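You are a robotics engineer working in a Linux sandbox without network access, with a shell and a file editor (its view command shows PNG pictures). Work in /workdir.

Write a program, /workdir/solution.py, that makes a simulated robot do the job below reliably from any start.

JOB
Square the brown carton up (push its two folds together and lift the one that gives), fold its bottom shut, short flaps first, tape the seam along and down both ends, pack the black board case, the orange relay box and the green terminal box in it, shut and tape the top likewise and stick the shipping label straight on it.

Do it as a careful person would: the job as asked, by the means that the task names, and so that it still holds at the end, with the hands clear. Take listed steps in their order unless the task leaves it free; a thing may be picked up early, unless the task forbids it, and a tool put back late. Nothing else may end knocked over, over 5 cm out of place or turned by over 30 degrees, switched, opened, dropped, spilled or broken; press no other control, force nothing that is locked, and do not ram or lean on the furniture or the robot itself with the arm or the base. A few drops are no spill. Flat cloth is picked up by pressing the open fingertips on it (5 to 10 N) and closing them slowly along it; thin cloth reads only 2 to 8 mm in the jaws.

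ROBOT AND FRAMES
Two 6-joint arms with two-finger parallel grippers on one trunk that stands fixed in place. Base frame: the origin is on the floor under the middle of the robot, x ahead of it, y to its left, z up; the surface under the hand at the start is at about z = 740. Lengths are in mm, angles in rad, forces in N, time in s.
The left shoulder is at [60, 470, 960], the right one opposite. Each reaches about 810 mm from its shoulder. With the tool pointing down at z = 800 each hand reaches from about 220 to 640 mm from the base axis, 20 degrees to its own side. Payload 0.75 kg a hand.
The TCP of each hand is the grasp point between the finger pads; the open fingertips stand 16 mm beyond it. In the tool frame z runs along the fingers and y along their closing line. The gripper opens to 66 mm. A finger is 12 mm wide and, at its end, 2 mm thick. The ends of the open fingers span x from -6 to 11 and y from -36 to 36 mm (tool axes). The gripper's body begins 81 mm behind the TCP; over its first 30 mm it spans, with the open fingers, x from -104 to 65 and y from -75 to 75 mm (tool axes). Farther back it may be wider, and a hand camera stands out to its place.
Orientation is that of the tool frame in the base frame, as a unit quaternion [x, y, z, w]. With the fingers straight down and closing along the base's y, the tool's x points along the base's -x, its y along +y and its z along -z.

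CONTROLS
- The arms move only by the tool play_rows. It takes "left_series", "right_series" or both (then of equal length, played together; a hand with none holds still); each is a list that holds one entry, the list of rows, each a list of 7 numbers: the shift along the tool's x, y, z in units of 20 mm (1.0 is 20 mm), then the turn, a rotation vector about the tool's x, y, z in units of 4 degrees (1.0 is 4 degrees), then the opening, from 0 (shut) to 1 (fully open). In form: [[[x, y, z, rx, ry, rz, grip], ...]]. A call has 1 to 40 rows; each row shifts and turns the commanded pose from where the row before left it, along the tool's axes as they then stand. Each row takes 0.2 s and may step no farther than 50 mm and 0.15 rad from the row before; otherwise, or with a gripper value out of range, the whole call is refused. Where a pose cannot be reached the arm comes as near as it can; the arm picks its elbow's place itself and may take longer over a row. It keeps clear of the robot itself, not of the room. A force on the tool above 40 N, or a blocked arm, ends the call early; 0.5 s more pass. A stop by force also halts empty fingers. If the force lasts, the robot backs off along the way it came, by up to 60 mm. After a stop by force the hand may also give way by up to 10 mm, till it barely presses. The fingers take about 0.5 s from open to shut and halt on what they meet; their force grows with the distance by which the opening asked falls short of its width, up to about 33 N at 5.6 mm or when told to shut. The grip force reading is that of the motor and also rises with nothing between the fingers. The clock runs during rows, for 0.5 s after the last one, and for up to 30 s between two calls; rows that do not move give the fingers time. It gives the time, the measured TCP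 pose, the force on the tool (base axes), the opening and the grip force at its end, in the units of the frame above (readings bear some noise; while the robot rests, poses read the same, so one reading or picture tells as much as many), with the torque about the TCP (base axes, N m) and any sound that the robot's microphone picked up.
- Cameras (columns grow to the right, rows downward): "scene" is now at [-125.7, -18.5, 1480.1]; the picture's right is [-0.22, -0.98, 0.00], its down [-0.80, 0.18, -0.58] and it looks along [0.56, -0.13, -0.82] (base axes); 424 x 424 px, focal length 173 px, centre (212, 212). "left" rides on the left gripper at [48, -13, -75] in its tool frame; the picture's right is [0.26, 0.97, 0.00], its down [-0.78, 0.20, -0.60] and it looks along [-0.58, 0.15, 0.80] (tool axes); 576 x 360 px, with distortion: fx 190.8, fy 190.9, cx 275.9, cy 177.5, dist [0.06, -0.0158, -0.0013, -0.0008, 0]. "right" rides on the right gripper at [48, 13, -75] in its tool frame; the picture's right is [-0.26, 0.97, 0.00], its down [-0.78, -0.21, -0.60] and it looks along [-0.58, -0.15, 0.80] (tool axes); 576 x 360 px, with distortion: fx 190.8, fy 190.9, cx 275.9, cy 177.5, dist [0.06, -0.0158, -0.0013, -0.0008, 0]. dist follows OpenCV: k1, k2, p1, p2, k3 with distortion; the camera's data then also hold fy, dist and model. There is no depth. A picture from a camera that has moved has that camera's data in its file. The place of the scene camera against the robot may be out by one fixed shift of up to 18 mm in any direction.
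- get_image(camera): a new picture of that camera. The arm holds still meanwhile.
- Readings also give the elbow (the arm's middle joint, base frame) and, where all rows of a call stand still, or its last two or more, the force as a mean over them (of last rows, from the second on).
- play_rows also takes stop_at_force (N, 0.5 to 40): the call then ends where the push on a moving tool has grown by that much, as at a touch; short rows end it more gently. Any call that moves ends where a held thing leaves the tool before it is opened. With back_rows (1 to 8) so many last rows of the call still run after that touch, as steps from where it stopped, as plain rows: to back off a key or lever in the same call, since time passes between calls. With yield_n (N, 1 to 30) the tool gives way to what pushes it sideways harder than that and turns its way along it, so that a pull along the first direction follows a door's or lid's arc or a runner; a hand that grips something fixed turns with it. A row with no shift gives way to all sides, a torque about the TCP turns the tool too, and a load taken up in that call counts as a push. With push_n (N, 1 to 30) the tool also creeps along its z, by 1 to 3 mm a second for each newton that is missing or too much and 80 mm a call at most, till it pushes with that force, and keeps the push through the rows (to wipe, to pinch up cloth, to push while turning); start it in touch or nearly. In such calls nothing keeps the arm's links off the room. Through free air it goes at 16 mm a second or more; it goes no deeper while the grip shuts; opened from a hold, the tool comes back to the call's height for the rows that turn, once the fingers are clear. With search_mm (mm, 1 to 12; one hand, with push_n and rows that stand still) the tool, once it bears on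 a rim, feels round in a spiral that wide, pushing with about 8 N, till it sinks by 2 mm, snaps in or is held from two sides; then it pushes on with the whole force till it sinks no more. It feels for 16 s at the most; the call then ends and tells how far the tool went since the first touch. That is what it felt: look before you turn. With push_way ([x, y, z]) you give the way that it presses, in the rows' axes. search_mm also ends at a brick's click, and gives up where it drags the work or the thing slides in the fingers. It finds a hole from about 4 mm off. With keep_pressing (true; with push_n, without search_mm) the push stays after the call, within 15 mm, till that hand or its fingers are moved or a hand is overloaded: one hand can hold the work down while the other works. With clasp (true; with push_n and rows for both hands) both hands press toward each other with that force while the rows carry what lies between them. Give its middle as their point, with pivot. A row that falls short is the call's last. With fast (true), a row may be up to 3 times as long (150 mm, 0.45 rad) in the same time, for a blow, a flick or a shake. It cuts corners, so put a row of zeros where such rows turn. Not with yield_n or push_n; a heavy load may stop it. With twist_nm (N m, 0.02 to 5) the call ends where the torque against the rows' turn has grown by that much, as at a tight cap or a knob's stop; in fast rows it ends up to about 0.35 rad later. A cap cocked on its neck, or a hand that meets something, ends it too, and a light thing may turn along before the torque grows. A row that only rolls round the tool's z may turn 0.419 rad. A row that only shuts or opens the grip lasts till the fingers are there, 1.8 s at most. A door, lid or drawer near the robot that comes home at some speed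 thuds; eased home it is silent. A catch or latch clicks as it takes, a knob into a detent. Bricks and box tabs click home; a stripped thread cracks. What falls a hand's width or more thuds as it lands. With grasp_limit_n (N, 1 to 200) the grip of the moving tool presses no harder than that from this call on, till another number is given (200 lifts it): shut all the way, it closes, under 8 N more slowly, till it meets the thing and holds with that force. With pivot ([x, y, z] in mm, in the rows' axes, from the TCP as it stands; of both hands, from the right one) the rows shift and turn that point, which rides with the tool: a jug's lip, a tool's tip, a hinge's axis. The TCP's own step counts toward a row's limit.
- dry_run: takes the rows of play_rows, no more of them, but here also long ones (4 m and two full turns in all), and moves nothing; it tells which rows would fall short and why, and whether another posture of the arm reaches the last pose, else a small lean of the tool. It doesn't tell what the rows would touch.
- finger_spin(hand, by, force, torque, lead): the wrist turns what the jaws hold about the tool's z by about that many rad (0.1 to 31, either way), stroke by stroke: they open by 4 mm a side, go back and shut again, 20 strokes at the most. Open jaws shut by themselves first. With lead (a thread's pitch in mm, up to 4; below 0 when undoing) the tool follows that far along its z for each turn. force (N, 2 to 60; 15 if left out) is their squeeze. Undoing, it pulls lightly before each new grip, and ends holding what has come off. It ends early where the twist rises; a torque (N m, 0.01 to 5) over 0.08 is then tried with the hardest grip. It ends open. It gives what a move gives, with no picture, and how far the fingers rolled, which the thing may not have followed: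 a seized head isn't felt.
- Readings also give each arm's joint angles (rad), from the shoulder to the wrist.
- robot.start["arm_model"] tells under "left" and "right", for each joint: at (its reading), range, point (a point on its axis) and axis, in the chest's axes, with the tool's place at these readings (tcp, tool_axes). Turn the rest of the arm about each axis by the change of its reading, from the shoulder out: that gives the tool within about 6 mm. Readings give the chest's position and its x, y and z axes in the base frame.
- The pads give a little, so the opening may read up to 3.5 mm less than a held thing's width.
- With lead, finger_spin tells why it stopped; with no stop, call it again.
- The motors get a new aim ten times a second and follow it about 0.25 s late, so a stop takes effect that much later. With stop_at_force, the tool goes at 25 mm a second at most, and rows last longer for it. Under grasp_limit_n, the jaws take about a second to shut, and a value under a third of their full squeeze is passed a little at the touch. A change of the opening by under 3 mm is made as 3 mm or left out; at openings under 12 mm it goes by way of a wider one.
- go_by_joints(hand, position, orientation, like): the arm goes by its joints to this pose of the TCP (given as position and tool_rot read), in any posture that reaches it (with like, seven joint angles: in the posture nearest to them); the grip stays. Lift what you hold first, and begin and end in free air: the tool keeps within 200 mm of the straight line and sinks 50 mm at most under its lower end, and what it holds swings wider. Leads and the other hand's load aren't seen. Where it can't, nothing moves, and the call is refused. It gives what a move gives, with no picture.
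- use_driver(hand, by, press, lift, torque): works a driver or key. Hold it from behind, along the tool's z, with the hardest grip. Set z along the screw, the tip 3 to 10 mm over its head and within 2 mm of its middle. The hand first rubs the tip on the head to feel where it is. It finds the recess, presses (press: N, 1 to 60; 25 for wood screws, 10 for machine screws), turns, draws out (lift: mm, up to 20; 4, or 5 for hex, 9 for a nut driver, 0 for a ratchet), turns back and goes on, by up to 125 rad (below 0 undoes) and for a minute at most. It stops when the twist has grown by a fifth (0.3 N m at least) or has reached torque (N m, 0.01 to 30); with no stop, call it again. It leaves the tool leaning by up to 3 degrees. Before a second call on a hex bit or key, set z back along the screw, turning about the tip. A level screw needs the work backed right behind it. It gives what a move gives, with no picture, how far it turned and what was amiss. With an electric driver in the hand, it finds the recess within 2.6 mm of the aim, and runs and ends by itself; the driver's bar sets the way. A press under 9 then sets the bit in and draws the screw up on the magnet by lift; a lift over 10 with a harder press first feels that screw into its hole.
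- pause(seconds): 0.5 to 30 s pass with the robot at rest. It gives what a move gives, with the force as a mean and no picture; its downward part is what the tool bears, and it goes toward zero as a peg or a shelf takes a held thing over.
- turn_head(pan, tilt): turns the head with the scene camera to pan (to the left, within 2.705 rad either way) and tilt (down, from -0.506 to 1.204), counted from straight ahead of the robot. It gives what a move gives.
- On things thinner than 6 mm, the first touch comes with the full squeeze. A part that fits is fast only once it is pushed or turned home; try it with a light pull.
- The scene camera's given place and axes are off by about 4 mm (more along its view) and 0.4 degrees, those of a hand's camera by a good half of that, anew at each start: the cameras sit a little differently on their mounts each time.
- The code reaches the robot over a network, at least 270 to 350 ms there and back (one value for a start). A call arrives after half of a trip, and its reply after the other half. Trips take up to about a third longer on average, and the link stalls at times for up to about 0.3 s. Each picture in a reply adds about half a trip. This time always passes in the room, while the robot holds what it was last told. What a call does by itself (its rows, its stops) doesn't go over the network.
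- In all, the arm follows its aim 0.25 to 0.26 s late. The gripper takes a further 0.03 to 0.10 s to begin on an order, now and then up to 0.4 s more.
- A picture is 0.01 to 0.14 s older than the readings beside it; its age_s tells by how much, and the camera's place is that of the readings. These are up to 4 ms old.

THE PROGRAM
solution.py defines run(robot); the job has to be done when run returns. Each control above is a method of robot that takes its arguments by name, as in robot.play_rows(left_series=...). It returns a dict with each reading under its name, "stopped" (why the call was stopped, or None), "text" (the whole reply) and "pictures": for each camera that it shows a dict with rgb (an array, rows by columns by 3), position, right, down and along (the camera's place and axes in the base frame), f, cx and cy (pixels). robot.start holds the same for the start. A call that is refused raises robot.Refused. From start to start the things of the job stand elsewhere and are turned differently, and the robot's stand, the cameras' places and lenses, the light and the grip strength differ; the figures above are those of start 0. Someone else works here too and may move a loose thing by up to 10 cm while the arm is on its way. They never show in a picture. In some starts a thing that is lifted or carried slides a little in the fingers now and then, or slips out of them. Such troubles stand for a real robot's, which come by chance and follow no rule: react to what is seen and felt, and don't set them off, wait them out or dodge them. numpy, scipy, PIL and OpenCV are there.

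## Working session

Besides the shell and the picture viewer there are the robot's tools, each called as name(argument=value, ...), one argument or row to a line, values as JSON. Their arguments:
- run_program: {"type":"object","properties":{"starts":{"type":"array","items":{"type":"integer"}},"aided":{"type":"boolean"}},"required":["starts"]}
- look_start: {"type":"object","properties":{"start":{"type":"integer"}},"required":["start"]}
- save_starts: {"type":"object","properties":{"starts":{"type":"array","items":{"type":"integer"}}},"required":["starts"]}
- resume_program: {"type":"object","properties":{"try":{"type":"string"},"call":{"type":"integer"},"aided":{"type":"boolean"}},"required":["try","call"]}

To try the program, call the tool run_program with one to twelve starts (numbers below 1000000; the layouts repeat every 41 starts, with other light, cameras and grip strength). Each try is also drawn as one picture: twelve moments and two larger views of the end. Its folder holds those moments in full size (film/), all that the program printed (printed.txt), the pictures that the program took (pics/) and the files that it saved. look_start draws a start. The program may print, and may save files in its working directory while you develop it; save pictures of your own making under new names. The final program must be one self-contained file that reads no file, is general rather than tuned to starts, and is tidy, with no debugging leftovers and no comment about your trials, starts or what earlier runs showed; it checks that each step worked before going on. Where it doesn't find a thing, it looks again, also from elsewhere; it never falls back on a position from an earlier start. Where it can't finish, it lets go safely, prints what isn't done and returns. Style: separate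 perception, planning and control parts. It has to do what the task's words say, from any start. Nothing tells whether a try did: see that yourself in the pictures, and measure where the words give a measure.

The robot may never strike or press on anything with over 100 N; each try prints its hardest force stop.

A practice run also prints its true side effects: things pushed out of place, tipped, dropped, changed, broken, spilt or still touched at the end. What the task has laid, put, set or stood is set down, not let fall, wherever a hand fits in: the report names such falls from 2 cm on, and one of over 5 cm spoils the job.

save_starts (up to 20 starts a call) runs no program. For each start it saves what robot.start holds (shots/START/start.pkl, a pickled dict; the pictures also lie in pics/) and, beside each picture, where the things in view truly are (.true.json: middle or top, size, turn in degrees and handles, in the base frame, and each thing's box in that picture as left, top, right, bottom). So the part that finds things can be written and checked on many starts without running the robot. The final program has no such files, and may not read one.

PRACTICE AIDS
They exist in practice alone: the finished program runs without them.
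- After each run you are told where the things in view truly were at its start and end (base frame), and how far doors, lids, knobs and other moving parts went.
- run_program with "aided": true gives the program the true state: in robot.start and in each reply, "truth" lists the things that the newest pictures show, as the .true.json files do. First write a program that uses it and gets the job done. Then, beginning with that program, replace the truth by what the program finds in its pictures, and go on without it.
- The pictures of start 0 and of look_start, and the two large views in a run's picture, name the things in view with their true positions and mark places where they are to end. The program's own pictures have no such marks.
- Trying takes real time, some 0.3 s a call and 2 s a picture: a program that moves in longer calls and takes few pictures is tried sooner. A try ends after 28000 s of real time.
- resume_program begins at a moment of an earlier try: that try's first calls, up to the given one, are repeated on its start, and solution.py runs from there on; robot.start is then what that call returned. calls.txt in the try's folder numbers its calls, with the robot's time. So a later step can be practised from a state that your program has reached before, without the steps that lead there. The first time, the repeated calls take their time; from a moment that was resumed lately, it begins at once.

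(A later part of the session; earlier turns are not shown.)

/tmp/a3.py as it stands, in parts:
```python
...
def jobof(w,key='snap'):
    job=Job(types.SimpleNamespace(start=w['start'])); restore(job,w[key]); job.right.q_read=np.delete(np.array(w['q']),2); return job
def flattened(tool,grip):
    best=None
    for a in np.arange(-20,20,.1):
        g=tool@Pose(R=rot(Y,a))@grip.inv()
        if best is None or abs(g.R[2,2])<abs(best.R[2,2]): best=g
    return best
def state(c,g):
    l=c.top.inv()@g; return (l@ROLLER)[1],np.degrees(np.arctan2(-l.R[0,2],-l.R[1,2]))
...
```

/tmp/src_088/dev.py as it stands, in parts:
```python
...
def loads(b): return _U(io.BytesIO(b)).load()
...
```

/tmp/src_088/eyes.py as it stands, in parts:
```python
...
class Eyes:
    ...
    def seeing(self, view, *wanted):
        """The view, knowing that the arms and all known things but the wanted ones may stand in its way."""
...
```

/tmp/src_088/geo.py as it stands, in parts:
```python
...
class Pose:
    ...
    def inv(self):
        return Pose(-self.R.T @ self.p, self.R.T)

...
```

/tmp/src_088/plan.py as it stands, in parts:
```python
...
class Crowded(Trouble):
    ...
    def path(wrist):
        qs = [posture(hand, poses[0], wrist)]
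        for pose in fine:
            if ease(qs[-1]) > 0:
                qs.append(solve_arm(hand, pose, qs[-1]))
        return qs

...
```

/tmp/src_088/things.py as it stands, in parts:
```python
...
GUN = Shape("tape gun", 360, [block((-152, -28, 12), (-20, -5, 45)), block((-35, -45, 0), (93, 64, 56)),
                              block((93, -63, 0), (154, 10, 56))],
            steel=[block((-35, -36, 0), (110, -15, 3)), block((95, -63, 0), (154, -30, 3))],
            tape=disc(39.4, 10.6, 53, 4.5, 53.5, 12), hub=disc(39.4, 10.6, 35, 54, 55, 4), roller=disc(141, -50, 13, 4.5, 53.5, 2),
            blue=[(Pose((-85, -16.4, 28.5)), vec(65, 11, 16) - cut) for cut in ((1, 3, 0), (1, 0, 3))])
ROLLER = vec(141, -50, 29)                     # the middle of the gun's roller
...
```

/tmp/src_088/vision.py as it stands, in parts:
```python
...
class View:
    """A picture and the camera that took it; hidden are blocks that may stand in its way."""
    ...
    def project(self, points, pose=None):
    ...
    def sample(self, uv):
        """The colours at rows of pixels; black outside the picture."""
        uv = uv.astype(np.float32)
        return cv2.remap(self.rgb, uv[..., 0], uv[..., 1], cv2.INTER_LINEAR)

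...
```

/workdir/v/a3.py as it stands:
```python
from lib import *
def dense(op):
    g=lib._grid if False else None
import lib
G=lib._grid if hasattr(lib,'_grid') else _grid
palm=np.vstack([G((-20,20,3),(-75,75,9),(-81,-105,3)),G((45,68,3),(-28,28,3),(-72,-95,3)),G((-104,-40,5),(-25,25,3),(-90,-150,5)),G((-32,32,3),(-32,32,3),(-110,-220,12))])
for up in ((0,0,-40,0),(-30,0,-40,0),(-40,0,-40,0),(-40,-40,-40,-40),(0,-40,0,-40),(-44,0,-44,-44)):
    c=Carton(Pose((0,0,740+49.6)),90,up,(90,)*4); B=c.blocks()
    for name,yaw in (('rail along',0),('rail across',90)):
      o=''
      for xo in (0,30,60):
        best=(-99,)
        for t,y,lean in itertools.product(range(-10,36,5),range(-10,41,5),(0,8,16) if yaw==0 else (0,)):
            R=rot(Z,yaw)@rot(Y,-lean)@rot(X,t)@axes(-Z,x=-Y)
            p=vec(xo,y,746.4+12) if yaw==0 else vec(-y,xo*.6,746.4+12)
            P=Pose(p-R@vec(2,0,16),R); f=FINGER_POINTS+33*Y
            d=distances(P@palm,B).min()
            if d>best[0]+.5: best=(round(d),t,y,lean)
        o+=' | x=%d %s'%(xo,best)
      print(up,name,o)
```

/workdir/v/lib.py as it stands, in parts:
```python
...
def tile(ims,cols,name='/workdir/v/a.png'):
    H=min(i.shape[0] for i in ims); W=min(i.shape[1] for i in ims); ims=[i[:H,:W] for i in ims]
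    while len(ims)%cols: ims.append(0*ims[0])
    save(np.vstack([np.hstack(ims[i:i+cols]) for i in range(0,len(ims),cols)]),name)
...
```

```bash
cd /workdir && sed -n 270,353p src/moves.py && sed -n 1,62p src/job.py && sed -n 215,250p src/job.py && sed -n 358,452p src/job.py
```

```text
    return [dict(left=(tool.shifted(30 * Z), 0)), dict(left=tool, pace=6), dict(left=-force * Z)]


def gun_raised(gun, roll, pitch=0, yaw=0):
    """The gun rolled up on the edge of its side plate, then raised and swung about its nose."""
    return gun.turned(rot(Z, yaw) @ rot(gun.R[:, 1], pitch) @ rot(gun.R[:, 0], roll), gun @ vec(141, -62, 0))


def plan_gun_grasp(gun, roll, grip=GUN_GRIP):
    tool = gun @ grip
    tool = tool.turned(rot(gun.R[:, 0], roll), tool.p).shifted(0.3 * max(roll - 6, 0) * Z)
    return [dict(right=(tool.backed(70), 42)), dict(right=tool.backed(8), pace=10, settle=1.5), dict(right=tool, pace=5),
            dict(right=0, rest=3, holds=22)]


def plan_gun_sliding(gun, goal):
    grasp = plan_gun_grasp(gun, 0, GUN_GRIP @ Pose(R=rot(Z, 180)))
    end = goal @ gun.inv() @ grasp[2]["right"]
    return grasp + [dict(right=(end, 2 * Z), pace=8, turn=2, holds=22), dict(right=(42, NO_PUSH), rest=2),
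                    dict(right=end.backed(70), pace=12)]


def gun_over(roller, way, pitch):
    """The gun on edge with its roller at that point, going that way; its nose points back (0), down (90) or ahead (180)."""
    nose = leaning(way, 90 - pitch)
    R = np.column_stack([nose, np.cross(np.cross(Z, way), nose), np.cross(Z, way)])
    return Pose(roller - R @ ROLLER, R)


def roller_at(carton, grip, s, z, pitch, push=(0, 0), lead=0):
    """The waypoint for the roller s along the seam, leftward, and z above it; lead makes up for the grip's give."""
    way = -carton.pose.R[:, 0]
    tool = gun_over(carton.top.p + s * way + z * Z, way, pitch) @ grip
    return tool.turned(rot(np.cross(Z, way), -lead), tool.p), GUN_WEIGHT + push[0] * way + push[1] * Z


def plan_gun_lifting(gun, carton):
    """The gun would pivot in the fingers by its weight; so its nose stays on the bench till it stands on edge and hangs steeply."""
    raising = [gun_raised(gun, *angles) @ GUN_GRIP for angles in ((20,), (45,), (60,), (68, 12, -20), (78, 28, -40))]
    carrying = [roller_at(carton, GUN_GRIP, *point) for point in ((-220, 10, 100), (-150, 60, 95))]
    return [dict(right=[(tool, 3 * Z) for tool in raising], turn=4),
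            dict(right=[(raising[-1].shifted(40 * Z), GUN_WEIGHT)] + carrying, holds=22)]


def plan_gun_laying(gun, carton, roll):
    """The way back from above the carton, to lay the gun down at its place."""
    raising, carrying = (stage["right"][::-1] for stage in plan_gun_lifting(gun, carton))
    tool = gun @ GUN_GRIP
    tool = tool.turned(rot(gun.R[:, 0], roll), tool.p).shifted(0.7 * roll * Z)
    return [dict(right=carrying, holds=22), dict(right=raising[0], pace=5), dict(right=raising[1:] + [(tool, NO_PUSH)], turn=4),
            dict(right=42, rest=2), dict(right=tool.backed(70), pace=12)]


def plan_rolling(carton, grip, legs, rise=0.0, down=22):
    """Take the roller through some lists of points, raised by so much, while the left hand holds the carton down and against it."""
    ways = [[roller_at(carton, grip, s, z + rise, *rest) for s, z, *rest in leg] for leg in legs]
    return [dict(right=way, left=against(way, down), pace=6, turn=3, holds=22) for way in ways]


def tape_strokes(steeper=0):
    """The roller's strokes, each as its way there through the air and its legs; the last way takes it off over the blade.

    The fingers can hold the gun only on its way down an end. So one strip goes from the top down the right end,
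    and the other overlaps it along the whole seam and goes down the left end. The stroke that has no way goes on
    from the one before, once the left hand has made room for it. The roller trails the hand on the way back to the right end,
    and leads it along the seam: an upright gun ceases to lay tape there."""
    def down(way, *points):
        z, pitch = points[0]
        first, *rest = [(124 * way, z, pitch, (-8 * way, -3.4), -2 * way) for z, pitch in points]
        return [[(138 * way, z + 2, pitch), (127 * way, z + 2, pitch), first], rest[:2], rest[2:]]

    def along(start, *stops):
        landing, pitch, lead, drag = (106, 113 + steeper, -2, 6) if stops[0] > start else (76, 64, 0, -3)
        return [[(start, 22, landing), (start, 13, landing, (0, -3), lead / 2), (start, 10, landing, (0, -12), lead)],
                *([(s, 10, pitch, (drag, -12))] for s in stops)]

    return [([(-50, 40, 76), (-50, 22, 76)], along(-50, -64, -88)),
            ([(-92, 20, 68), (-125, 20, 100), (-136, 5, 130), (-138, -9, 142)], down(-1, (-11, 142), (-17, 142), (-32, 142), (-45, 142))),
            ([(-136, -40, 142), (-136, 5, 125), (-128, 24, 112), (-104, 22, 106)], along(-104, -90, -58, -27, 5)),
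            ([], along(-9, 5, 34, 62, 86, 100)),
            ([(102, 20, 104), (125, 20, 70), (136, 5, 40), (138, -13, 22)], down(1, (-15, 22), (-21, 22), (-32, 24), (-47, 27))),
            ([(135, -44, 40), (190, -48, 70), (240, -40, 88), (200, 50, 80), (100, 70, 85)], [])]


# ---------------------------------------------------------------- control: the job
class Job:
    """The steps of the job. Each looks first, so that it can be tried again from whatever state a failure has left."""

    def __init__(self, robot):
        self.rig, self.world = Rig(robot), World()
        self.eyes, self.hands = Eyes(self.rig, self.world), Hands(self.rig, self.world)
        self.left, self.right = self.rig.arms.values()
        self.layout = None
        self.gun_home = self.gun_rest = None       # where the gun belongs, and where it rests while the job lasts
        self.gun_roll = 0
        self.fold_rise = 2.0                       # how far above the right fold's crease to aim; lower, the carton tilts as a whole
        self.rise = 0.0                            # how much higher than thought the roller has felt the carton's top to be
        self.taken_from = None                     # where the box in a hand came from
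        self.label_turn = None                     # the left hand's turn on the label while it holds that
        self.undone = []

    def steps(self):
        return ([("find the carton and learn the arms", self.calibrate), ("find the other things", self.survey),
                 ("square the carton up", self.square_up), ("stand it bottom up", self.stand_up),
                 ("fold its bottom shut", self.shut), ("tape its bottom", self.tape), ("turn it over", self.turn_over),
                 ("open it wide", self.open_wide)] + [(f"pack the {name}", functools.partial(self.pack, name)) for name in BOXES]
                + [("fold its top shut", self.shut), ("tape its top", self.tape), ("put the tape gun back", self.put_gun_back),
                   ("stick the label on", self.stick_label), ("clear the hands", lambda: self.hands.park(*HANDS))])

    def run(self):
        steps = self.steps()
        for index, (_, step) in enumerate(steps):
            try:
                self.persist(step, "right", "left")
            except Trouble:
                self.undone += [what for what, _ in steps[index:]]
                break
        print("Not done: " + "; ".join(self.undone) if self.undone else "The carton is packed, taped and labelled.")

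    def persist(self, action, *hands, tries=4):
        """Try an action till it works; after each failure these hands let go and withdraw, one that holds the carton last."""
        for left in reversed(range(tries)):
            try:
                return action()
            except Trouble as trouble:
                print("Trouble:", trouble)
                hands = sorted(hands, key=lambda hand: self.rig.arms[hand].holds(BOARD))
                for way_out, hand in itertools.chain(*(((self.unload, hand), (self.hands.back_off, hand)) for hand in hands),
                                                     ((self.hands.park, hand) for hand in hands)):
                    with contextlib.suppress(Trouble):
                        way_out(hand)
                if not left:
                    raise

    def unload(self, hand):
        """Set down what a hand still holds."""
        shape, grip = self.world.loads.get(hand, (None, None))
        if shape is GUN and self.right.gap > 12:
            for rise in (90, 40, 0):
                with contextlib.suppress(Trouble):
                    self.rig.move(right=(self.right.target.shifted(rise * Z), GUN_WEIGHT), pace=8)
                    return self.lay_gun_down()
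        elif isinstance(shape, Box) and self.rig.arms[hand].holds(shape.size[1]):
            self.rig.move(**{hand: self.rig.arms[hand].target.shifted(50 * Z)}, pace=10)
            self.set_box_down(hand, shape, self.taken_from)

                                               lambda box, pose: room_for(box, pose, cloud) > 10), *HANDS, tries=3)

    def grasp_gun(self, planner):
        """The plan for a move of the gun, with the hand at its beginning."""
        plan = self.aim_at(GUN, "right", planner)
        self.gun_home = self.gun_home or self.world.places[GUN]
        return plan

    def slide_gun(self, goal):
        for _ in range(3):
            if self.find_thing(GUN).near(goal, 15, 6):
                return
            self.hands.perform(self.grasp_gun(lambda gun: plan_gun_sliding(gun, goal)))
            self.world.places[GUN] = goal
            self.hands.park("right")
        raise Trouble("the tape gun does not slide to its place")

    def take_gun(self):
        self.slide_gun(self.layout.choose_gun_rest(self.find_thing(GUN), self.layout.taken))
        self.gun_roll, _ = choose_gun_roll(self.world.places[GUN], self.world.carton)
        plan = self.grasp_gun(lambda gun: plan_gun_grasp(gun, self.gun_roll) + plan_gun_lifting(gun, self.world.carton))
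        self.hands.perform(plan[:-2])
        self.gun_rest = self.world.places.pop(GUN)
        self.world.loads["right"] = GUN, GUN_GRIP
        self.hands.perform(plan[-2:])

    def lay_gun_down(self):
        self.hands.perform(plan_gun_laying(self.gun_rest, self.world.carton, self.gun_roll))
        del self.world.loads["right"]
        self.world.places[GUN] = self.gun_rest

    def put_gun_back(self):
        self.slide_gun(self.gun_home)

    # ---- the carton
    def drag(self):
            raise Trouble("the front flap is not down")

    def carry(self, place):
        """Carry the shut carton to a place."""
        self.hands.park(*HANDS)
        self.hands.perform(self.aim_at_carton(lambda carton: plan_carrying(carton, carton.but(place=place))))
        self.hands.park(*HANDS)
        self.find_carton(self.world.carton.but(place=place), self.world.carton)

    def carry_for(self, merits):
        """Carry the shut carton to a place with these merits, unless it stands at one."""
        place = self.layout.choose_place(self.world.carton, merits)
        if place is not self.world.carton.place:
            self.carry(place)

    def hold_shut(self):
        if not self.world.carton.pose.near(self.world.carton.but(place=self.layout.work).pose, 30, 8):
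            self.carry(self.layout.work)
        self.hands.perform(self.aim_at_carton(plan_holding))
        self.check_shut()

    def gap_covered(self):
        """Whether the front flap is seen to cover the gap between the short ones."""
        gap = self.world.carton.top @ lattice((-16, 24, 5), (-55, -35, 3), (0, 0, 1))
        return not self.eyes.share("scene", gap, "lit card", Carton) < 0.5

    def check_shut(self):
        if abs(self.left.miss[2]) > 15 or not self.gap_covered():
            raise Trouble("the flaps do not lie flat")

    def tape(self):
        """Tape the seam, and again while the tape shows gaps."""
        for steeper in (0, 3, 6):
            self.lay_strips(tape_strokes(steeper))
            cover = self.tape_cover()
            if cover > 0.9:
                return
        if cover < 0.6:
            raise Trouble("the tape does not cover the seam and both ends")
        self.undone.append(f"close the gaps in the tape on its {'top' if self.world.carton.stance == UPRIGHT else 'bottom'}")

    def lay_strips(self, strokes):
        if not self.left.push.any():
            self.find_flaps()
            self.hold_shut()
        self.persist(self.take_gun, "right", tries=3)
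        self.find_carton(self.world.carton.but(upper=SHUT_FLAPS), give=2)
        for way, legs in strokes:
            if way:
                self.rise = 0.0
                self.roll([way])
            else:
                self.hands.back_off("left", 75)
                self.hands.run(plan_steadying(self.find_carton(give=2), *BESIDE_GUN))
            if legs:
                self.make_stroke(legs, afresh=bool(way))
        self.hands.back_off("left", 75)
        self.lay_gun_down()

    def roll(self, legs):
        """Take the roller through some legs. Where it presses on the top, the soft arm tells how high that is."""
        for leg in legs:
            self.hands.perform(plan_rolling(self.world.carton, self.world.loads["right"][1], [leg], self.rise, -self.left.push[2]))
            if self.right.push[2] < -4:
                self.rise = np.clip(self.rise + 0.7 * self.right.miss[2], -9, 4)

    def make_stroke(self, legs, afresh):
        """Make a stroke with the gun, afresh or without setting it down anew; and again if no tape is heard to come off the roll."""
        for _ in range(3):
            if afresh:
                self.eyes.gun_grip()
                carton = self.world.carton
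                if not (self.eyes.carton(self.rig.look("scene"), [carton], 2) and self.world.carton.pose.near(carton.pose, 25, 8)):
                    raise Trouble("the carton has slipped away")
                self.roll([legs[0][:1]])
                self.rig.settle("right")
            self.rig.heard = ""
            self.roll(legs if afresh else legs[2:])
            if "rip" in self.rig.heard:
                return
            self.roll([legs[0][:1]])
            afresh = True
        raise Trouble("the tape does not take")

    def tape_cover(self):
        """The least share that the tape is seen to cover of the seam and of either end."""
        carton = self.find_carton(give=2)
        seam, *ends = tape_spots(carton)
        shares = [1.0, self.eyes.share("scene", seam, "tape", Carton)]
        for hand, spots in zip(HANDS, ends):
            if self.hands.point_camera(hand, spots, carton.top @ vec(240 * SENSE[hand], 0, 40)):
                shares.append(self.eyes.share(hand, spots, "tape", Carton))
        return np.nanmin(shares)

    def turn_over(self):
```

```bash
cd /workdir && cat src/eyes.py src/things.py && sed -n 84,116p src/see.py && cat /tmp/a3.py /tmp/a4.py
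```

```text
# ---------------------------------------------------------------- control: looking
class Eyes:
    """Takes pictures and keeps what is known of the bench up to date with them."""

    def __init__(self, rig, world):
        self.rig, self.world = rig, world

    def seeing(self, view, *wanted):
        """The view, knowing that the arms and all known things but the wanted ones may stand in its way."""
        view = copy.copy(view)
        view.hidden = self.world.blocks(*wanted)
        for hand, arm in self.rig.arms.items():
            view.hidden += finger_blocks(arm.pose, arm.gap) if hand == view.camera else arm_blocks(hand, arm.q, arm.gap)
            view.hidden += self.world.load(hand, arm.pose, *wanted)
        return view

    def views(self, cameras, *wanted):
        return [self.seeing(self.rig.look(camera), *wanted) for camera in cameras]

    def flat_carton(self, view):
        """Search a view of the whole bench for the flat carton."""
        carton, likeness = search_carton(self.seeing(view, Carton), Carton(np.zeros(3)), *WHOLE_BENCH, np.arange(-180, 0, 8.0))
        if likeness > 0.55:
            self.world.carton = carton
        return likeness > 0.55

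    def calibrate(self, views):
        """Learn the joints' zeros and the cameras' mounts and colours from views of the flat carton, and which way round it lies."""
        parts, flat, agreements = calibrate(views, self.world.carton)
        close = [view for view in views if view.camera != "scene"]
        if slot_darkness(close, other_way_round(flat)) > slot_darkness(close, flat):
            parts, flat, agreements = calibrate(views, other_way_round(flat))
        if np.percentile(agreements, 15) < 0.5:
            raise Trouble("the views of the flat carton do not agree")
        for camera, (zero, self.rig.mounts[camera]) in parts.items():
            self.rig.gains[camera] = self.rig.gains[camera] * white_balance([view for view in views if view.camera == camera], flat)
            if camera in HANDS:
                self.rig.arms[camera].calibrate(zero)
        self.world.carton = flat

    def bench(self):
        self.world.map = BenchMap(*self.views(["scene"]), points_on(self.world.blocks(Carton)))

    def carton(self, view, guesses, give=5.0):
        """Find the carton in a view, near one of the states that it may be in; the first is the likeliest."""
        view = self.seeing(view, Carton)

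        def fits():
            first, *others = (fit_carton([view], guess, give) for guess in guesses)
            yield max([first] + [fit for fit in others if fit[1] > first[1] + 0.04], key=lambda fit: fit[1])
            for guess in guesses:
                start, _ = search_carton(view, guess, guess.place[:2], NEARBY, guess.place[2] + np.arange(-48, 49, 8))
                yield fit_carton([view], start, give)

        (carton, _), agree = choose(fits(), lambda fit: fit[1], 0.72)
        if agree > 0.58:
            self.world.carton = carton
        return agree > 0.58

    def thing(self, view, *shapes):
        """Find a thing, in the likest of these shapes, on the bench in a view: near where it was, else anywhere."""
        view, places, bench = self.seeing(view, *shapes), self.world.places, self.world.map
        regions = [(places[shape].p[:2], NEARBY) for shape in shapes if shape in places] + BENCH_PARTS
        finds = (max(((*search_thing(view, shape, *region), shape) for shape in shapes), key=lambda find: find[1]) for region in regions)
        found, likeness = choose((find for find in finds if not bench or bench.free(find[0].p[None]) > -10), lambda find: find[1], 0.82)
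        if likeness > 0.75:
            pose, _, shape = found
            fitted, agree = fit_thing([view], shape, pose)
            for other in shapes:
                places.pop(other, None)
            places[shape] = fitted if agree > 0.5 else pose
        return likeness > 0.75

    def closely(self, shape, hand):
        """Whether a hand's camera shows a thing about where it was; it is then known more exactly."""
        pose, agree = fit_thing(self.views([hand], shape), shape, self.world.places[shape])
        if agree > 0.45:
            self.world.places[shape] = pose
        return agree > 0.45

    def gun_grip(self):
        """The right tool's pose on the gun in its fingers."""
        own = self.rig.look("right").coarse()
        grip, agree = fit_gun_grip(self.views(["scene", "left"], GUN) + [own], self.rig.arms["right"].pose, self.world.loads["right"][1])
        if agree > 0.35:
            self.world.loads["right"] = GUN, grip
        return self.world.loads["right"][1]

    def share(self, camera, points, paint, *wanted):
        return share_of(*self.views([camera], *wanted), points, paint)
# ---------------------------------------------------------------- models: the other things
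def block(low, high):
    """A block is the pose of its middle and half its size."""
    low, high = np.array(low, float), np.array(high, float)
    return Pose((low + high) / 2), (high - low) / 2


def disc(x, y, radius, low, high, count):
    """Blocks that together make an upright cylinder."""
    half = vec(radius, radius * np.tan(np.pi / 2 / count), (high - low) / 2)
    return [(Pose((x, y, (low + high) / 2), rot(Z, 180 * k / count)), half) for k in range(count)]


def placed(pose, blocks):
    return [(pose @ place, half) for place, half in blocks]


def lattice(*ranges):
    return np.array(list(itertools.product(*(np.linspace(*r) for r in ranges))))


def points_on(blocks, spacing=40):
    return np.vstack([pose @ lattice(*((-h, h, int(2 * h / spacing) + 2) for h in half)) for pose, half in blocks])


class Shape:
    """A rigid thing: a few blocks that hold it, and its blocks by their paint. Its origin lies on the bench when it rests."""

    def __init__(self, name, period, hull, **parts):
        self.name, self.period, self.hull, self.parts = name, period, hull, parts
        self.size = np.ptp(points_on(hull), axis=0)

    def painted(self, pose):
        return {paint: placed(pose, blocks) for paint, blocks in self.parts.items()}


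class Box(Shape):
    """A small box as it lies one way up; printed is the outward axis of its printed face, if that can show."""

    def __init__(self, name, paint, size, printed=None):
        self.paint, middle = paint, size[2] / 2 * Z
        body, face = [(Pose(middle), size / 2)], []
        if printed is not None:
            face = [(Pose(middle + printed * size / 2), size * vec(0.43, 0.39, 0.39) * (1 - printed))]
        super().__init__(name, 360 if printed is Y else 180, body, **{paint: body}, print=face)


def ways_to_lie(name, paint, length, width, height):
    """A box's shapes: with its print up, as it ought to lie, and the others in which it may land from a fall."""
    flat, on_side = vec(length, width, height), vec(length, height, width)
    return [Box(name, paint, *lie) for lie in ((flat, Z), (flat,), (on_side, Y), (on_side,))]


BOXES = {name: ways_to_lie(name, *looks) for name, *looks in (
    ("black board case", "black", 120, 54, 26), ("orange relay box", "orange", 82, 50, 34), ("green terminal box", "green", 72, 46, 30))}
LABEL = Shape("shipping label", 180, [block((-57, -38, 0), (57, 38, 0))], white=[block((-57, -38, 0), (57, 38, 0))])
LABEL_ON_FEEDER = Pose((-27, 0, 74.5))         # x runs from the label's free end into the feeder
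FEEDER = Shape("label feeder", 360, [block((-59, -60, 0), (59, 60, 75)), block((-86, -38, 55), (-59, 38, 75))],
               black=[block((-51, -59, 0), (56, 59, 72))], white=placed(LABEL_ON_FEEDER, LABEL.hull))
GUN = Shape("tape gun", 360, [block((-152, -28, 12), (-20, -5, 45)), block((-35, -45, 0), (93, 64, 56)),
                              block((93, -63, 0), (154, 10, 56))],
            steel=[block((-35, -36, 0), (110, -15, 3)), block((95, -63, 0), (154, -30, 3))],
            tape=disc(39.4, 10.6, 53, 4.5, 53.5, 12), hub=disc(39.4, 10.6, 35, 54, 55, 4), roller=disc(141, -50, 13, 4.5, 53.5, 2),
            blue=[(Pose((-85, -16.4, 28.5)), vec(65, 11, 16) - cut) for cut in ((1, 3, 0), (1, 0, 3))])
ROLLER = vec(141, -50, 29)                     # the middle of the gun's roller
GUN_GRIP = Pose((-55, -17, 20), axes(-Z, x=X))  # the tool's pose on the gun
                            (20, 14, 9, 6, 4, 3), spacing=4.0)
    return pose @ Pose((*p[:2], 0), rot(Z, p[3])), agreement(counts)


def fit_gun_grip(views, tool, grip):
    """The tool's pose on the gun that it holds; the gun mostly pivots about the closing line. And the views' agreement."""
    last = grip.inv() @ GUN_GRIP
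    guess = np.r_[last.p, np.degrees(rotvec(last.R))] * vec(1, 0, 1, 0, 1, 0)
    p, counts = fit_outline(views, lambda p: GUN.painted(tool @ small_pose(p) @ GUN_GRIP.inv()), guess, vec(5, 1, 4, 2, 7, 1),
                            (24, 16, 10, 6, 4, 3), spacing=4.0)
    return GUN_GRIP @ small_pose(p).inv(), agreement(counts)


def share_of(view, points, paint):
    """The share of those points in sight that show a paint; NaN if few are in sight."""
    rgb, seen = view.colours(points, 12 if paint == "black" else 35)
    red, green, blue = rgb[seen].T
    shows = {"tape": blue < 0.36 * red, "lit tape": (blue < 0.3 * red) & (red > 125),
             "lit card": (blue > 0.42 * red) & (blue < 0.7 * red) & (red > 115), "print": (blue > 0.75 * red) & (red > 80),
             "orange": green < 0.6 * red, "green": green > 1.3 * red, "black": (blue > 0.7 * red) & (red < 70)}[paint]
    return shows.mean() if seen.sum() > len(points) / 4 else np.nan


def tape_spots(carton):
    """Points that the tape has to cover: on the seam, on the left end and on the right end."""
    down = lattice((LENGTH / 2 + BOARD, 0, 1), (-8, 8, 3), (-42, -14, 6))
    return [carton.top @ points for points in (lattice((-100, 100, 21), (-8, 8, 3), (0, 0, 1)), down * vec(-1, 1, 1), down)]


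def label_spots(share):
    """Points on that share of a label's length and width."""
    return LABEL.size * share * lattice((-0.5, 0.5, 9), (-0.5, 0.5, 7), (0, 0, 1))

import sys; sys.path.insert(0,'/workdir/v')
from lib import *
def jobof(w,key='snap'):
    job=Job(types.SimpleNamespace(start=w['start'])); restore(job,w[key]); job.right.q_read=np.delete(np.array(w['q']),2); return job
def flattened(tool,grip):
    best=None
    for a in np.arange(-20,20,.1):
        g=tool@Pose(R=rot(Y,a))@grip.inv()
        if best is None or abs(g.R[2,2])<abs(best.R[2,2]): best=g
    return best
def state(c,g):
    l=c.top.inv()@g; return (l@ROLLER)[1],np.degrees(np.arctan2(-l.R[0,2],-l.R[1,2]))
L=[w for r in('79','88') for w in pickle.load(open('/tmp/legs3_%s.pkl'%r,'rb'))]
if __name__=='__main__':
  import itertools
  A=[]
  for k,g in itertools.groupby(L,key=lambda w:(w['run'],w['step'])):
    o='';g=list(g)[:9]
    for w in g:
        job=jobof(w); c=job.world.carton; gun=flattened(job.right.pose,job.world.loads['right'][1]); lat,yaw=state(c,gun)
        A.append((w['lat'],w['yaw'],lat,yaw,w['s'])); o+=' %3.0f/%-3.0f'%(w['lat'],lat)
    print(k[0][1:].replace('start',''),k[1],o,'yaw %.0f/%.0f'%(A[-3][1],A[-3][3]))
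  A=np.array(A); print(np.corrcoef(A.T).round(2)); print(A.mean(0),A.std(0),(A[:,0]-A[:,2]).std())
import sys; sys.path.insert(0,'/tmp')
from a3 import *
def fit_roller(view,carton,gun,spread,reaches=(24,16,10,6,4,3)):
    at=Pose(gun@ROLLER,carton.pose.R); rest=at.inv()@gun
    p,counts=fit_outline([view],lambda p:GUN.painted(at@small_pose(p)@rest),np.zeros(6),spread,reaches,spacing=4.0)
    return at@small_pose(p)@rest,agreement(counts)
if __name__=='__main__':
  A=[];ims=[]
  for w in L:
    if 'pic' not in w: continue
    job=jobof(w,'after'); c=job.world.carton; gun=flattened(job.right.pose,job.world.loads['right'][1])
    v=job.eyes.seeing(View(w['pic'],job.rig.mounts['scene'],None,job.rig.gains['scene']),GUN)
    g,a=fit_roller(v,c,gun,vec(8,10,1.5,4,3,4)); lat,yaw=state(c,g); A.append((w['lat'],lat,w['yaw'],yaw,a))
    print(w['run'][1:].replace('start',''),w['step'],'%.0f/%.0f y%.0f/%.0f a%.2f'%A[-1],end=' | ' if len(A)%4 else '\n')
    if len(ims)<12 and len(A)%4==0:
        u=v.project(g@vec(90,-20,29)); k=9; im=cv2.resize(v.rgb.clip(0,255).astype(np.uint8),None,fx=k,fy=k,interpolation=cv2.INTER_CUBIC); m=GUN.painted(g)
        for paint in('tape','blue','roller'):
            o=Outline(m,paint,v.pose.p,v.hidden,4.)
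            for x in v.project(o.points) if len(o.points) else []: cv2.circle(im,tuple(((x+.5)*k).astype(int)),1,(255,0,0),-1)
        x,y=((u+.5)*k).astype(int); im=im[y-270:y+230,x-230:x+230].copy(); cv2.putText(im,'%.0f/%.0f'%A[-1][:2],(4,20),0,.7,(255,255,0),2); ims.append(im)
  A=np.array(A); print('\n',np.corrcoef(A[:,0],A[:,1])[0,1],(A[:,1]-A[:,0]).mean(),(A[:,1]-A[:,0]).std(),np.corrcoef(A[:,2],A[:,3])[0,1]); tile(ims[:8],4)
```

```bash
cd /workdir && cat src/vision.py
```

```text
# ---------------------------------------------------------------- perception: cameras, outlines and patterns
# For each paint: its colour; the mix of channels that is high on it; the least of that inside and the most outside;
# and how bright what lies outside has to be for an edge to count.
PAINTS = {"card": ((150, 120, 80), (1, 0, -1.2), 10, 2, 60), "orange": ((190, 105, 30), (1, 0, -1), 40, 20, 45),
          "green": ((35, 125, 60), (-1, 2, -1), 45, 45, 45), "blue": ((30, 80, 140), (0, -2, 2), 36, 38, 0),
          "tape": ((190, 115, 35), (1, 0, -1), 50, 80, 0),
          "black": ((30, 32, 36), (-0.3, -0.4, -0.3), -100, -55, 0), "white": ((225, 225, 215), (0.3, 0.3, 0.4), 130, 200, 0),
          "print": ((235, 237, 230),), "hub": ((50, 95, 150),), "steel": ((90, 95, 100),), "roller": ((90, 60, 25),),
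          "bench": ((132, 153, 164),)}
CORNERS = np.array(list(itertools.product((-1, 1), repeat=3)))
OPPONENTS = np.array([(0.25, 0.25, 0.25), (0.8, 0, -0.8), (-0.5, 1, -0.5)], np.float32).T


class View:
    """A picture and the camera that took it; hidden are blocks that may stand in its way."""

    def __init__(self, picture, mount=Pose(), arm=None, gain=np.ones(3)):
        self.rgb = cv2.GaussianBlur(np.minimum(picture["rgb"] * gain, 255 * gain.min()).astype(np.float32), (0, 0), 0.7)
        self.focal = vec(picture["f"], picture.get("fy", picture["f"]))
        self.centre = vec(picture["cx"], picture["cy"])
        self.dist = np.array(picture.get("dist", np.zeros(5)), float)
        self.given = Pose(picture["position"], axes(picture["along"], x=np.array(picture["right"], float)))
        self.camera, self.pose, self.hidden = "scene", self.given @ mount, []
        if arm is not None:
            self.camera, self.q_read = arm.hand, arm.q_read
            self.on_tool = tool_pose(arm.hand, arm.q_read).inv() @ self.given
            self.pose = self.calibrated(arm.zero, mount)

    def coarse(self):
        """The view at half its size, in which the soft edges of what is near the lens are sharp."""
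        view = copy.copy(self)
        view.rgb, view.focal, view.centre = cv2.pyrDown(self.rgb), self.focal / 2, self.centre / 2
        return view

    def calibrated(self, zero, mount):
        if self.camera == "scene":
            return self.given @ mount
        return tool_pose(self.camera, self.q_read + zero) @ self.on_tool @ mount

    def project(self, points, pose=None):
        pose = pose or self.pose
        c = (points - pose.p) @ pose.R
        depth = np.maximum(c[..., 2], 1e-3)
        x, y = c[..., 0] / depth, c[..., 1] / depth
        k1, k2, p1, p2, k3 = self.dist
        r2 = np.minimum(x * x + y * y, 4.2)
        gain = 1 + r2 * (k1 + r2 * (k2 + r2 * k3))
        bent = np.stack([x * gain + 2 * p1 * x * y + p2 * (r2 + 2 * x * x),
                         y * gain + p1 * (r2 + 2 * y * y) + 2 * p2 * x * y], -1)
        return np.clip(self.centre + self.focal * bent, -1e4, 1e4)

    def sample(self, uv):
        """The colours at rows of pixels; black outside the picture."""
        uv = uv.astype(np.float32)
        return cv2.remap(self.rgb, uv[..., 0], uv[..., 1], cv2.INTER_LINEAR)

    def colours(self, points, darkest=35):
        """The colours at these points, and which of them can be seen; what is too dark is taken for a part of the robot."""
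        rgb = self.sample(self.project(points)[None])[0]
        return rgb, (rgb.max(1) > darkest) & ~self.hides(points)

    def hides(self, points):
        return rays_hit(self.hidden, self.pose.p, points.reshape(-1, 3), 1).reshape(points.shape[:-1])

    def from_above(self, height, low, high, scale):
        """The picture as a map of the bench, right for what lies at that height; and each cell's place."""
        x, y = np.meshgrid(np.arange(low[0], high[0], scale), np.arange(low[1], high[1], scale), indexing="ij")
        places = np.stack([x, y, np.full_like(x, height)], -1)
        return self.sample(self.project(places)), places


def rays_hit(blocks, eye, points, limit=np.inf):
    """Whether the rays from the eye through the points meet a block (pose, half size); limit 1 is at the point."""
    hit = np.zeros(len(points), bool)
    for pose, half in blocks:
        origin, way = (eye - pose.p) @ pose.R, (points - eye) @ pose.R
        way[np.abs(way) < 1e-9] = 1e-9
        a, b = (-half - 1e-3 - origin) / way, (half + 1e-3 - origin) / way
        enter, leave = np.maximum.reduce(list(np.minimum(a, b).T)), np.minimum.reduce(list(np.maximum(a, b).T))
        hit |= (enter < leave) & (enter < limit) & (leave > 0)
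    return hit


class Outline:
    """Points on the outline of the blocks of one paint as an eye sees it, each tied to its block."""

    def __init__(self, painted, paint, eye, hidden, spacing):
        self.paint, blocks, found = paint, painted[paint], [np.zeros((0, 14))]
        for index, (pose, half) in enumerate(blocks):
            origin = (eye - pose.p) @ pose.R
            for a, side_b, side_c in itertools.product(range(3), (-1, 1), (-1, 1)):
                b, c = (a + 1) % 3, (a + 2) % 3
                sees_b, sees_c = side_b * origin[b] > half[b], side_c * origin[c] > half[c]
                if half[a] < spacing / 2 or sees_b == sees_c:
                    continue
                count = int(2 * half[a] / spacing)
                local = np.zeros((count, 3))
                local[:, a] = half[a] * ((2 * np.arange(count) + 1) / count - 1)
                local[:, b], local[:, c] = side_b * half[b], side_c * half[c]
                out = np.cross(np.eye(3)[a], local - origin)
                out *= (np.sign(side_b * out[:, b] + side_c * out[:, c]) / np.linalg.norm(out, axis=1))[:, None]
                shown = c if sees_b else b
                rim = 2 * half[shown] * np.abs(out[:, shown]) * (half[shown] < 2)
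                found.append(np.column_stack([np.full(count, index), local, pose @ local, out @ pose.R.T,
                                              np.tile(pose.R[:, a], (count, 1)), rim]))
        found = np.vstack(found)
        points, out = found[:, 4:7], found[:, 7:10]
        distance = np.linalg.norm(points - eye, axis=1)[:, None]
        before = hidden + [item for other in painted if other != paint for item in painted[other]]
        found = found[~(rays_hit(blocks, eye, points + 0.3 * out) | rays_hit(blocks, eye, points + 0.02 * distance * out)
                        | rays_hit(before, eye, points, 0.97))]
        self.index, self.local, self.points = found[:, 0].astype(int), found[:, 1:4], found[:, 4:7]
        self.out, self.along = found[:, 7:10], found[:, 10:13]
        self.rim = found[:, 13]                # how broad a board's cut edge shows beside the point

    def moved(self, painted):
        blocks = painted[self.paint]
        R, p = np.array([pose.R for pose, _ in blocks]), np.array([pose.p for pose, _ in blocks])
        return np.einsum("nij,nj->ni", R[self.index], self.local) + p[self.index]


def find_edges(view, pose, outline, reach):
    """Near each outline point, the place where its paint ends: pixels, normals, which were found and which in view."""
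    _, mix, inside, outside, lit = PAINTS[outline.paint]
    uv = view.project(outline.points, pose)
    tangent = view.project(outline.points + 0.5 * outline.along, pose) - uv
    normal = tangent[:, ::-1] * vec(-1, 1) / (np.linalg.norm(tangent, axis=1)[:, None] + 1e-9)
    normal *= np.sign(((view.project(outline.points + 0.5 * outline.out, pose) - uv) * normal).sum(1))[:, None]
    steps = np.arange(-reach - 3, reach + 3.01, 0.5)
    line = uv[:, None] + normal[:, None] * steps[None, :, None]
    rgb = view.sample(line)
    framed = ((line > 1) & (line < vec(*view.rgb.shape[1::-1]) - 2)).all(2)
    ink, value = np.where(framed, rgb @ vec(*mix), np.nan), rgb.mean(2)
    fall = np.nan_to_num(ink[:, :-4] - ink[:, 4:], nan=-1)
    fall[:, :4] = fall[:, -4:] = -1
    n, i = np.arange(len(uv)), np.clip(fall.argmax(1), 1, fall.shape[1] - 4)
    before, peak, after = fall[n, i - 1], fall[n, i], fall[n, i + 1]
    offset = steps[i + 2] + 0.25 * (before - after) / np.minimum(before - 2 * peak + after, -1e-6)
    inner, outer = np.maximum(i - 3, 0), i + 7
    in_view = framed[:, len(steps) // 2] & ((outline.points - pose.p) @ pose.R[:, 2] > 20)
    found = (in_view & (peak > 12) & (before > 0) & (after > 0) & (ink[n, inner] > inside) & (ink[n, outer] < outside)
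             & (value[n, outer] >= lit))
    return uv + normal * offset[:, None], normal, found, in_view


def fit_outline(views, model, guess, spread, reaches=(12, 8, 5, 3), cameras=None, spacing=6.0):
    """Fit model(parameters) -> painted blocks to the edges in the views; spread is how far each may be off the guess.

    Gives the parameters and, for each view, how many outline points agree and how many are in view."""
    cameras = cameras or (lambda _: [view.pose for view in views])
    guess, spread, x = np.array(guess, float), np.array(spread, float), np.zeros(len(guess))
    for reach in reaches:
        painted, matches = model(guess + x * spread), []
        for number, (view, pose) in enumerate(zip(views, cameras(guess + x * spread))):
            for paint in (paint for paint in painted if len(PAINTS[paint]) > 1):
                outline = Outline(painted, paint, pose.p, view.hidden, spacing)
                if len(outline.points):
                    pixels = reach if view.camera != "scene" else max(2, reach / 3)
                    uv, normal, found, in_view = find_edges(view, pose, outline, pixels)
                    per_mm = view.focal[0] / np.linalg.norm(outline.points - pose.p, axis=1)
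                    matches.append((number, outline, uv, normal, found / (1 + 2 * per_mm * outline.rim), in_view, per_mm))

        def misses(x):
            painted, poses = model(guess + x * spread), cameras(guess + x * spread)
            return [((views[number].project(outline.moved(painted), poses[number]) - uv) * normal).sum(1) * weight
                    for number, outline, uv, normal, weight, *_ in matches] + [np.zeros(1)]

        scale = reach / 6
        for _ in range(3):
            miss = np.concatenate(misses(x))
            slopes = np.column_stack([np.concatenate(misses(x + 1e-3 * e)) - miss for e in np.eye(len(x))]) / 1e-3
            trust = 1 / (1 + (miss / scale) ** 2) / (1 + scale) ** 2
            information = slopes.T @ (trust[:, None] * slopes) + np.eye(len(x))
            x = x - np.linalg.solve(information, slopes.T @ (trust * miss) + x)
    counts = np.zeros((len(views), 2), int)
    for miss, (number, *_, weight, in_view, per_mm) in zip(misses(x), matches):
        counts[number] += ((np.abs(miss) < np.maximum(1.5, 2.2 * per_mm) * weight) & (weight > 0)).sum(), in_view.sum()
    return guess + x * spread, counts


def draw_pattern(painted, eye, centre, scale):
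    """The blocks as a map at the centre's height shows them to the eye, on a strip of bench; and where that is drawn."""
    spots = []
    for paint, blocks in painted.items():
        for light, shown in ((1 if paint == "card" else 0.62, CORNERS), (1, CORNERS[1::2])):
            for pose, half in blocks:
                rays = pose @ (shown * half) - eye
                spots.append(((eye + rays * (centre[2] - eye[2]) / rays[:, 2:] - centre)[:, :2], light * vec(*PAINTS[paint][0])))
    half = (np.abs(np.vstack([spot for spot, _ in spots])).max(0) / scale).astype(int) + 5
    canvas = np.zeros((*(3 * (2 * half + 1)), 4), np.float32)
    canvas[..., :3] = PAINTS["bench"][0]
    for spot, colour in spots:
        cells = np.round(16 * (3 * (spot / scale + half) + 1))[:, ::-1].astype(np.int32)
        cv2.fillConvexPoly(canvas, cv2.convexHull(cells), (*colour, 1), shift=4)
    canvas = cv2.GaussianBlur(cv2.resize(canvas, None, fx=1 / 3, fy=1 / 3, interpolation=cv2.INTER_AREA), (0, 0), 4 / scale)
    return canvas[..., :3] @ OPPONENTS, cv2.dilate(np.float32(canvas[..., 3] > 0.3), np.ones((7, 7))), half


def match_pattern(view, model, height, middle, spread, turns, scale):
    """The place, within spread of the middle, and the turn at which model(x, y, turn) is likest to the view."""
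    patterns = [draw_pattern(model(*middle, turn), view.pose.p, vec(*middle, height), scale) for turn in turns]
    border = np.max([half for *_, half in patterns], axis=0)
    cells = border + np.ceil(spread / scale).astype(int)
    image, places = view.from_above(height, middle - scale * cells, middle + scale * (cells + 0.5), scale)
    image[view.hides(places) | (image.max(2) == 0)] = PAINTS["bench"][0]
    image = image @ OPPONENTS
    best = (None, -1.0)
    for turn, (pattern, mask, half) in zip(turns, patterns):
        (top, left), (bottom, right) = border - half, image.shape[:2] - border + half
        likeness = cv2.matchTemplate(image[top:bottom, left:right], pattern, cv2.TM_CCOEFF_NORMED, mask=mask)
        likeness[~(np.abs(likeness) <= 1)] = 0
        _, peak, _, (column, row) = cv2.minMaxLoc(likeness)
        if peak > best[1]:
            best = (np.r_[middle + scale * (vec(row, column) - cells + border), turn], peak)
    return best[0]


def likeness_of(view, painted, centre):
    """How like the blocks are to what the view shows of their place (1 at the most); less if much of it is hidden."""
    pattern, mask, half = draw_pattern(painted, view.pose.p, centre, 2.0)
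    image, places = view.from_above(centre[2], centre[:2] - 2 * half, centre[:2] + 2 * half + 1, 2.0)
    shown = (mask > 0) & ~view.hides(places) & (image.max(2) > 0)
    image = cv2.GaussianBlur(image, (0, 0), 1.0)
    if not shown.any():
        return 0.0
    a, b = ((part[shown] - part[shown].mean(0)).ravel() for part in (pattern, image @ OPPONENTS))
    return 2 * a @ b / (a @ a + b @ b + 1) * min(1, shown.sum() / mask.sum() / 0.6)


def search(view, model, height, middle, spread, turns):
    """Where the view shows model(x, y, turn), within spread of the middle, and how like it that is."""
    place = match_pattern(view, model, height, middle, spread, turns, 5.0)
    place = match_pattern(view, model, height, place[:2], vec(60, 60), turns, 5.0)
    place = match_pattern(view, model, height, place[:2], vec(18, 18), place[2] + np.arange(-12, 13, 4), 3.0)
    place = match_pattern(view, model, height, place[:2], vec(6, 6), place[2] + np.arange(-4, 4.1, 1), 2.0)
    return place, likeness_of(view, model(*place), vec(*place[:2], height))
```

```bash
cd /workdir && cat > /tmp/a5.py <<'E'
import sys; sys.path.insert(0,'/tmp')
from a3 import *
ims=[];n=0
for w in L:
    if 'pic' not in w: continue
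    job=jobof(w,'after'); c=job.world.carton; gun=flattened(job.right.pose,job.world.loads['right'][1])
    v=job.eyes.seeing(View(w['pic'],job.rig.mounts['scene'],None,job.rig.gains['scene']),GUN)
    lat,yaw=state(c,gun); n+=1
    r=c.top.inv()@(gun@ROLLER)
    if n%3: continue
    # map in carton frame at height 13
    xs=np.arange(-70,70,.5); ys=np.arange(-90,60,.5)
    X_,Y_=np.meshgrid(xs,ys[::-1]); P=np.stack([r[0]+X_,Y_,np.full_like(X_,13)],-1)
    Pw=P@c.top.R.T+c.top.p
    im=v.sample(v.project(Pw)).clip(0,255).astype(np.uint8).copy()
    def px(x,y): return (int((x+70)*2),int((60-y)*2))
    cv2.line(im,px(-70,0),px(70,0),(0,255,0),1)
    cv2.circle(im,px(0,w['lat']-24.5),3,(255,0,0),1); cv2.circle(im,px(0,w['lat']+24.5),3,(255,0,0),1)
    cv2.putText(im,'%s %d s%.0f l%.0f'%(w['run'][1:].replace('start',''),w['step'],w['s'],w['lat']),(2,14),0,.45,(255,255,0),1)
    ims.append(im)
print(n,len(ims)); tile(ims[:18],6)
E
python3 /tmp/a5.py
```

```text
54 18
```

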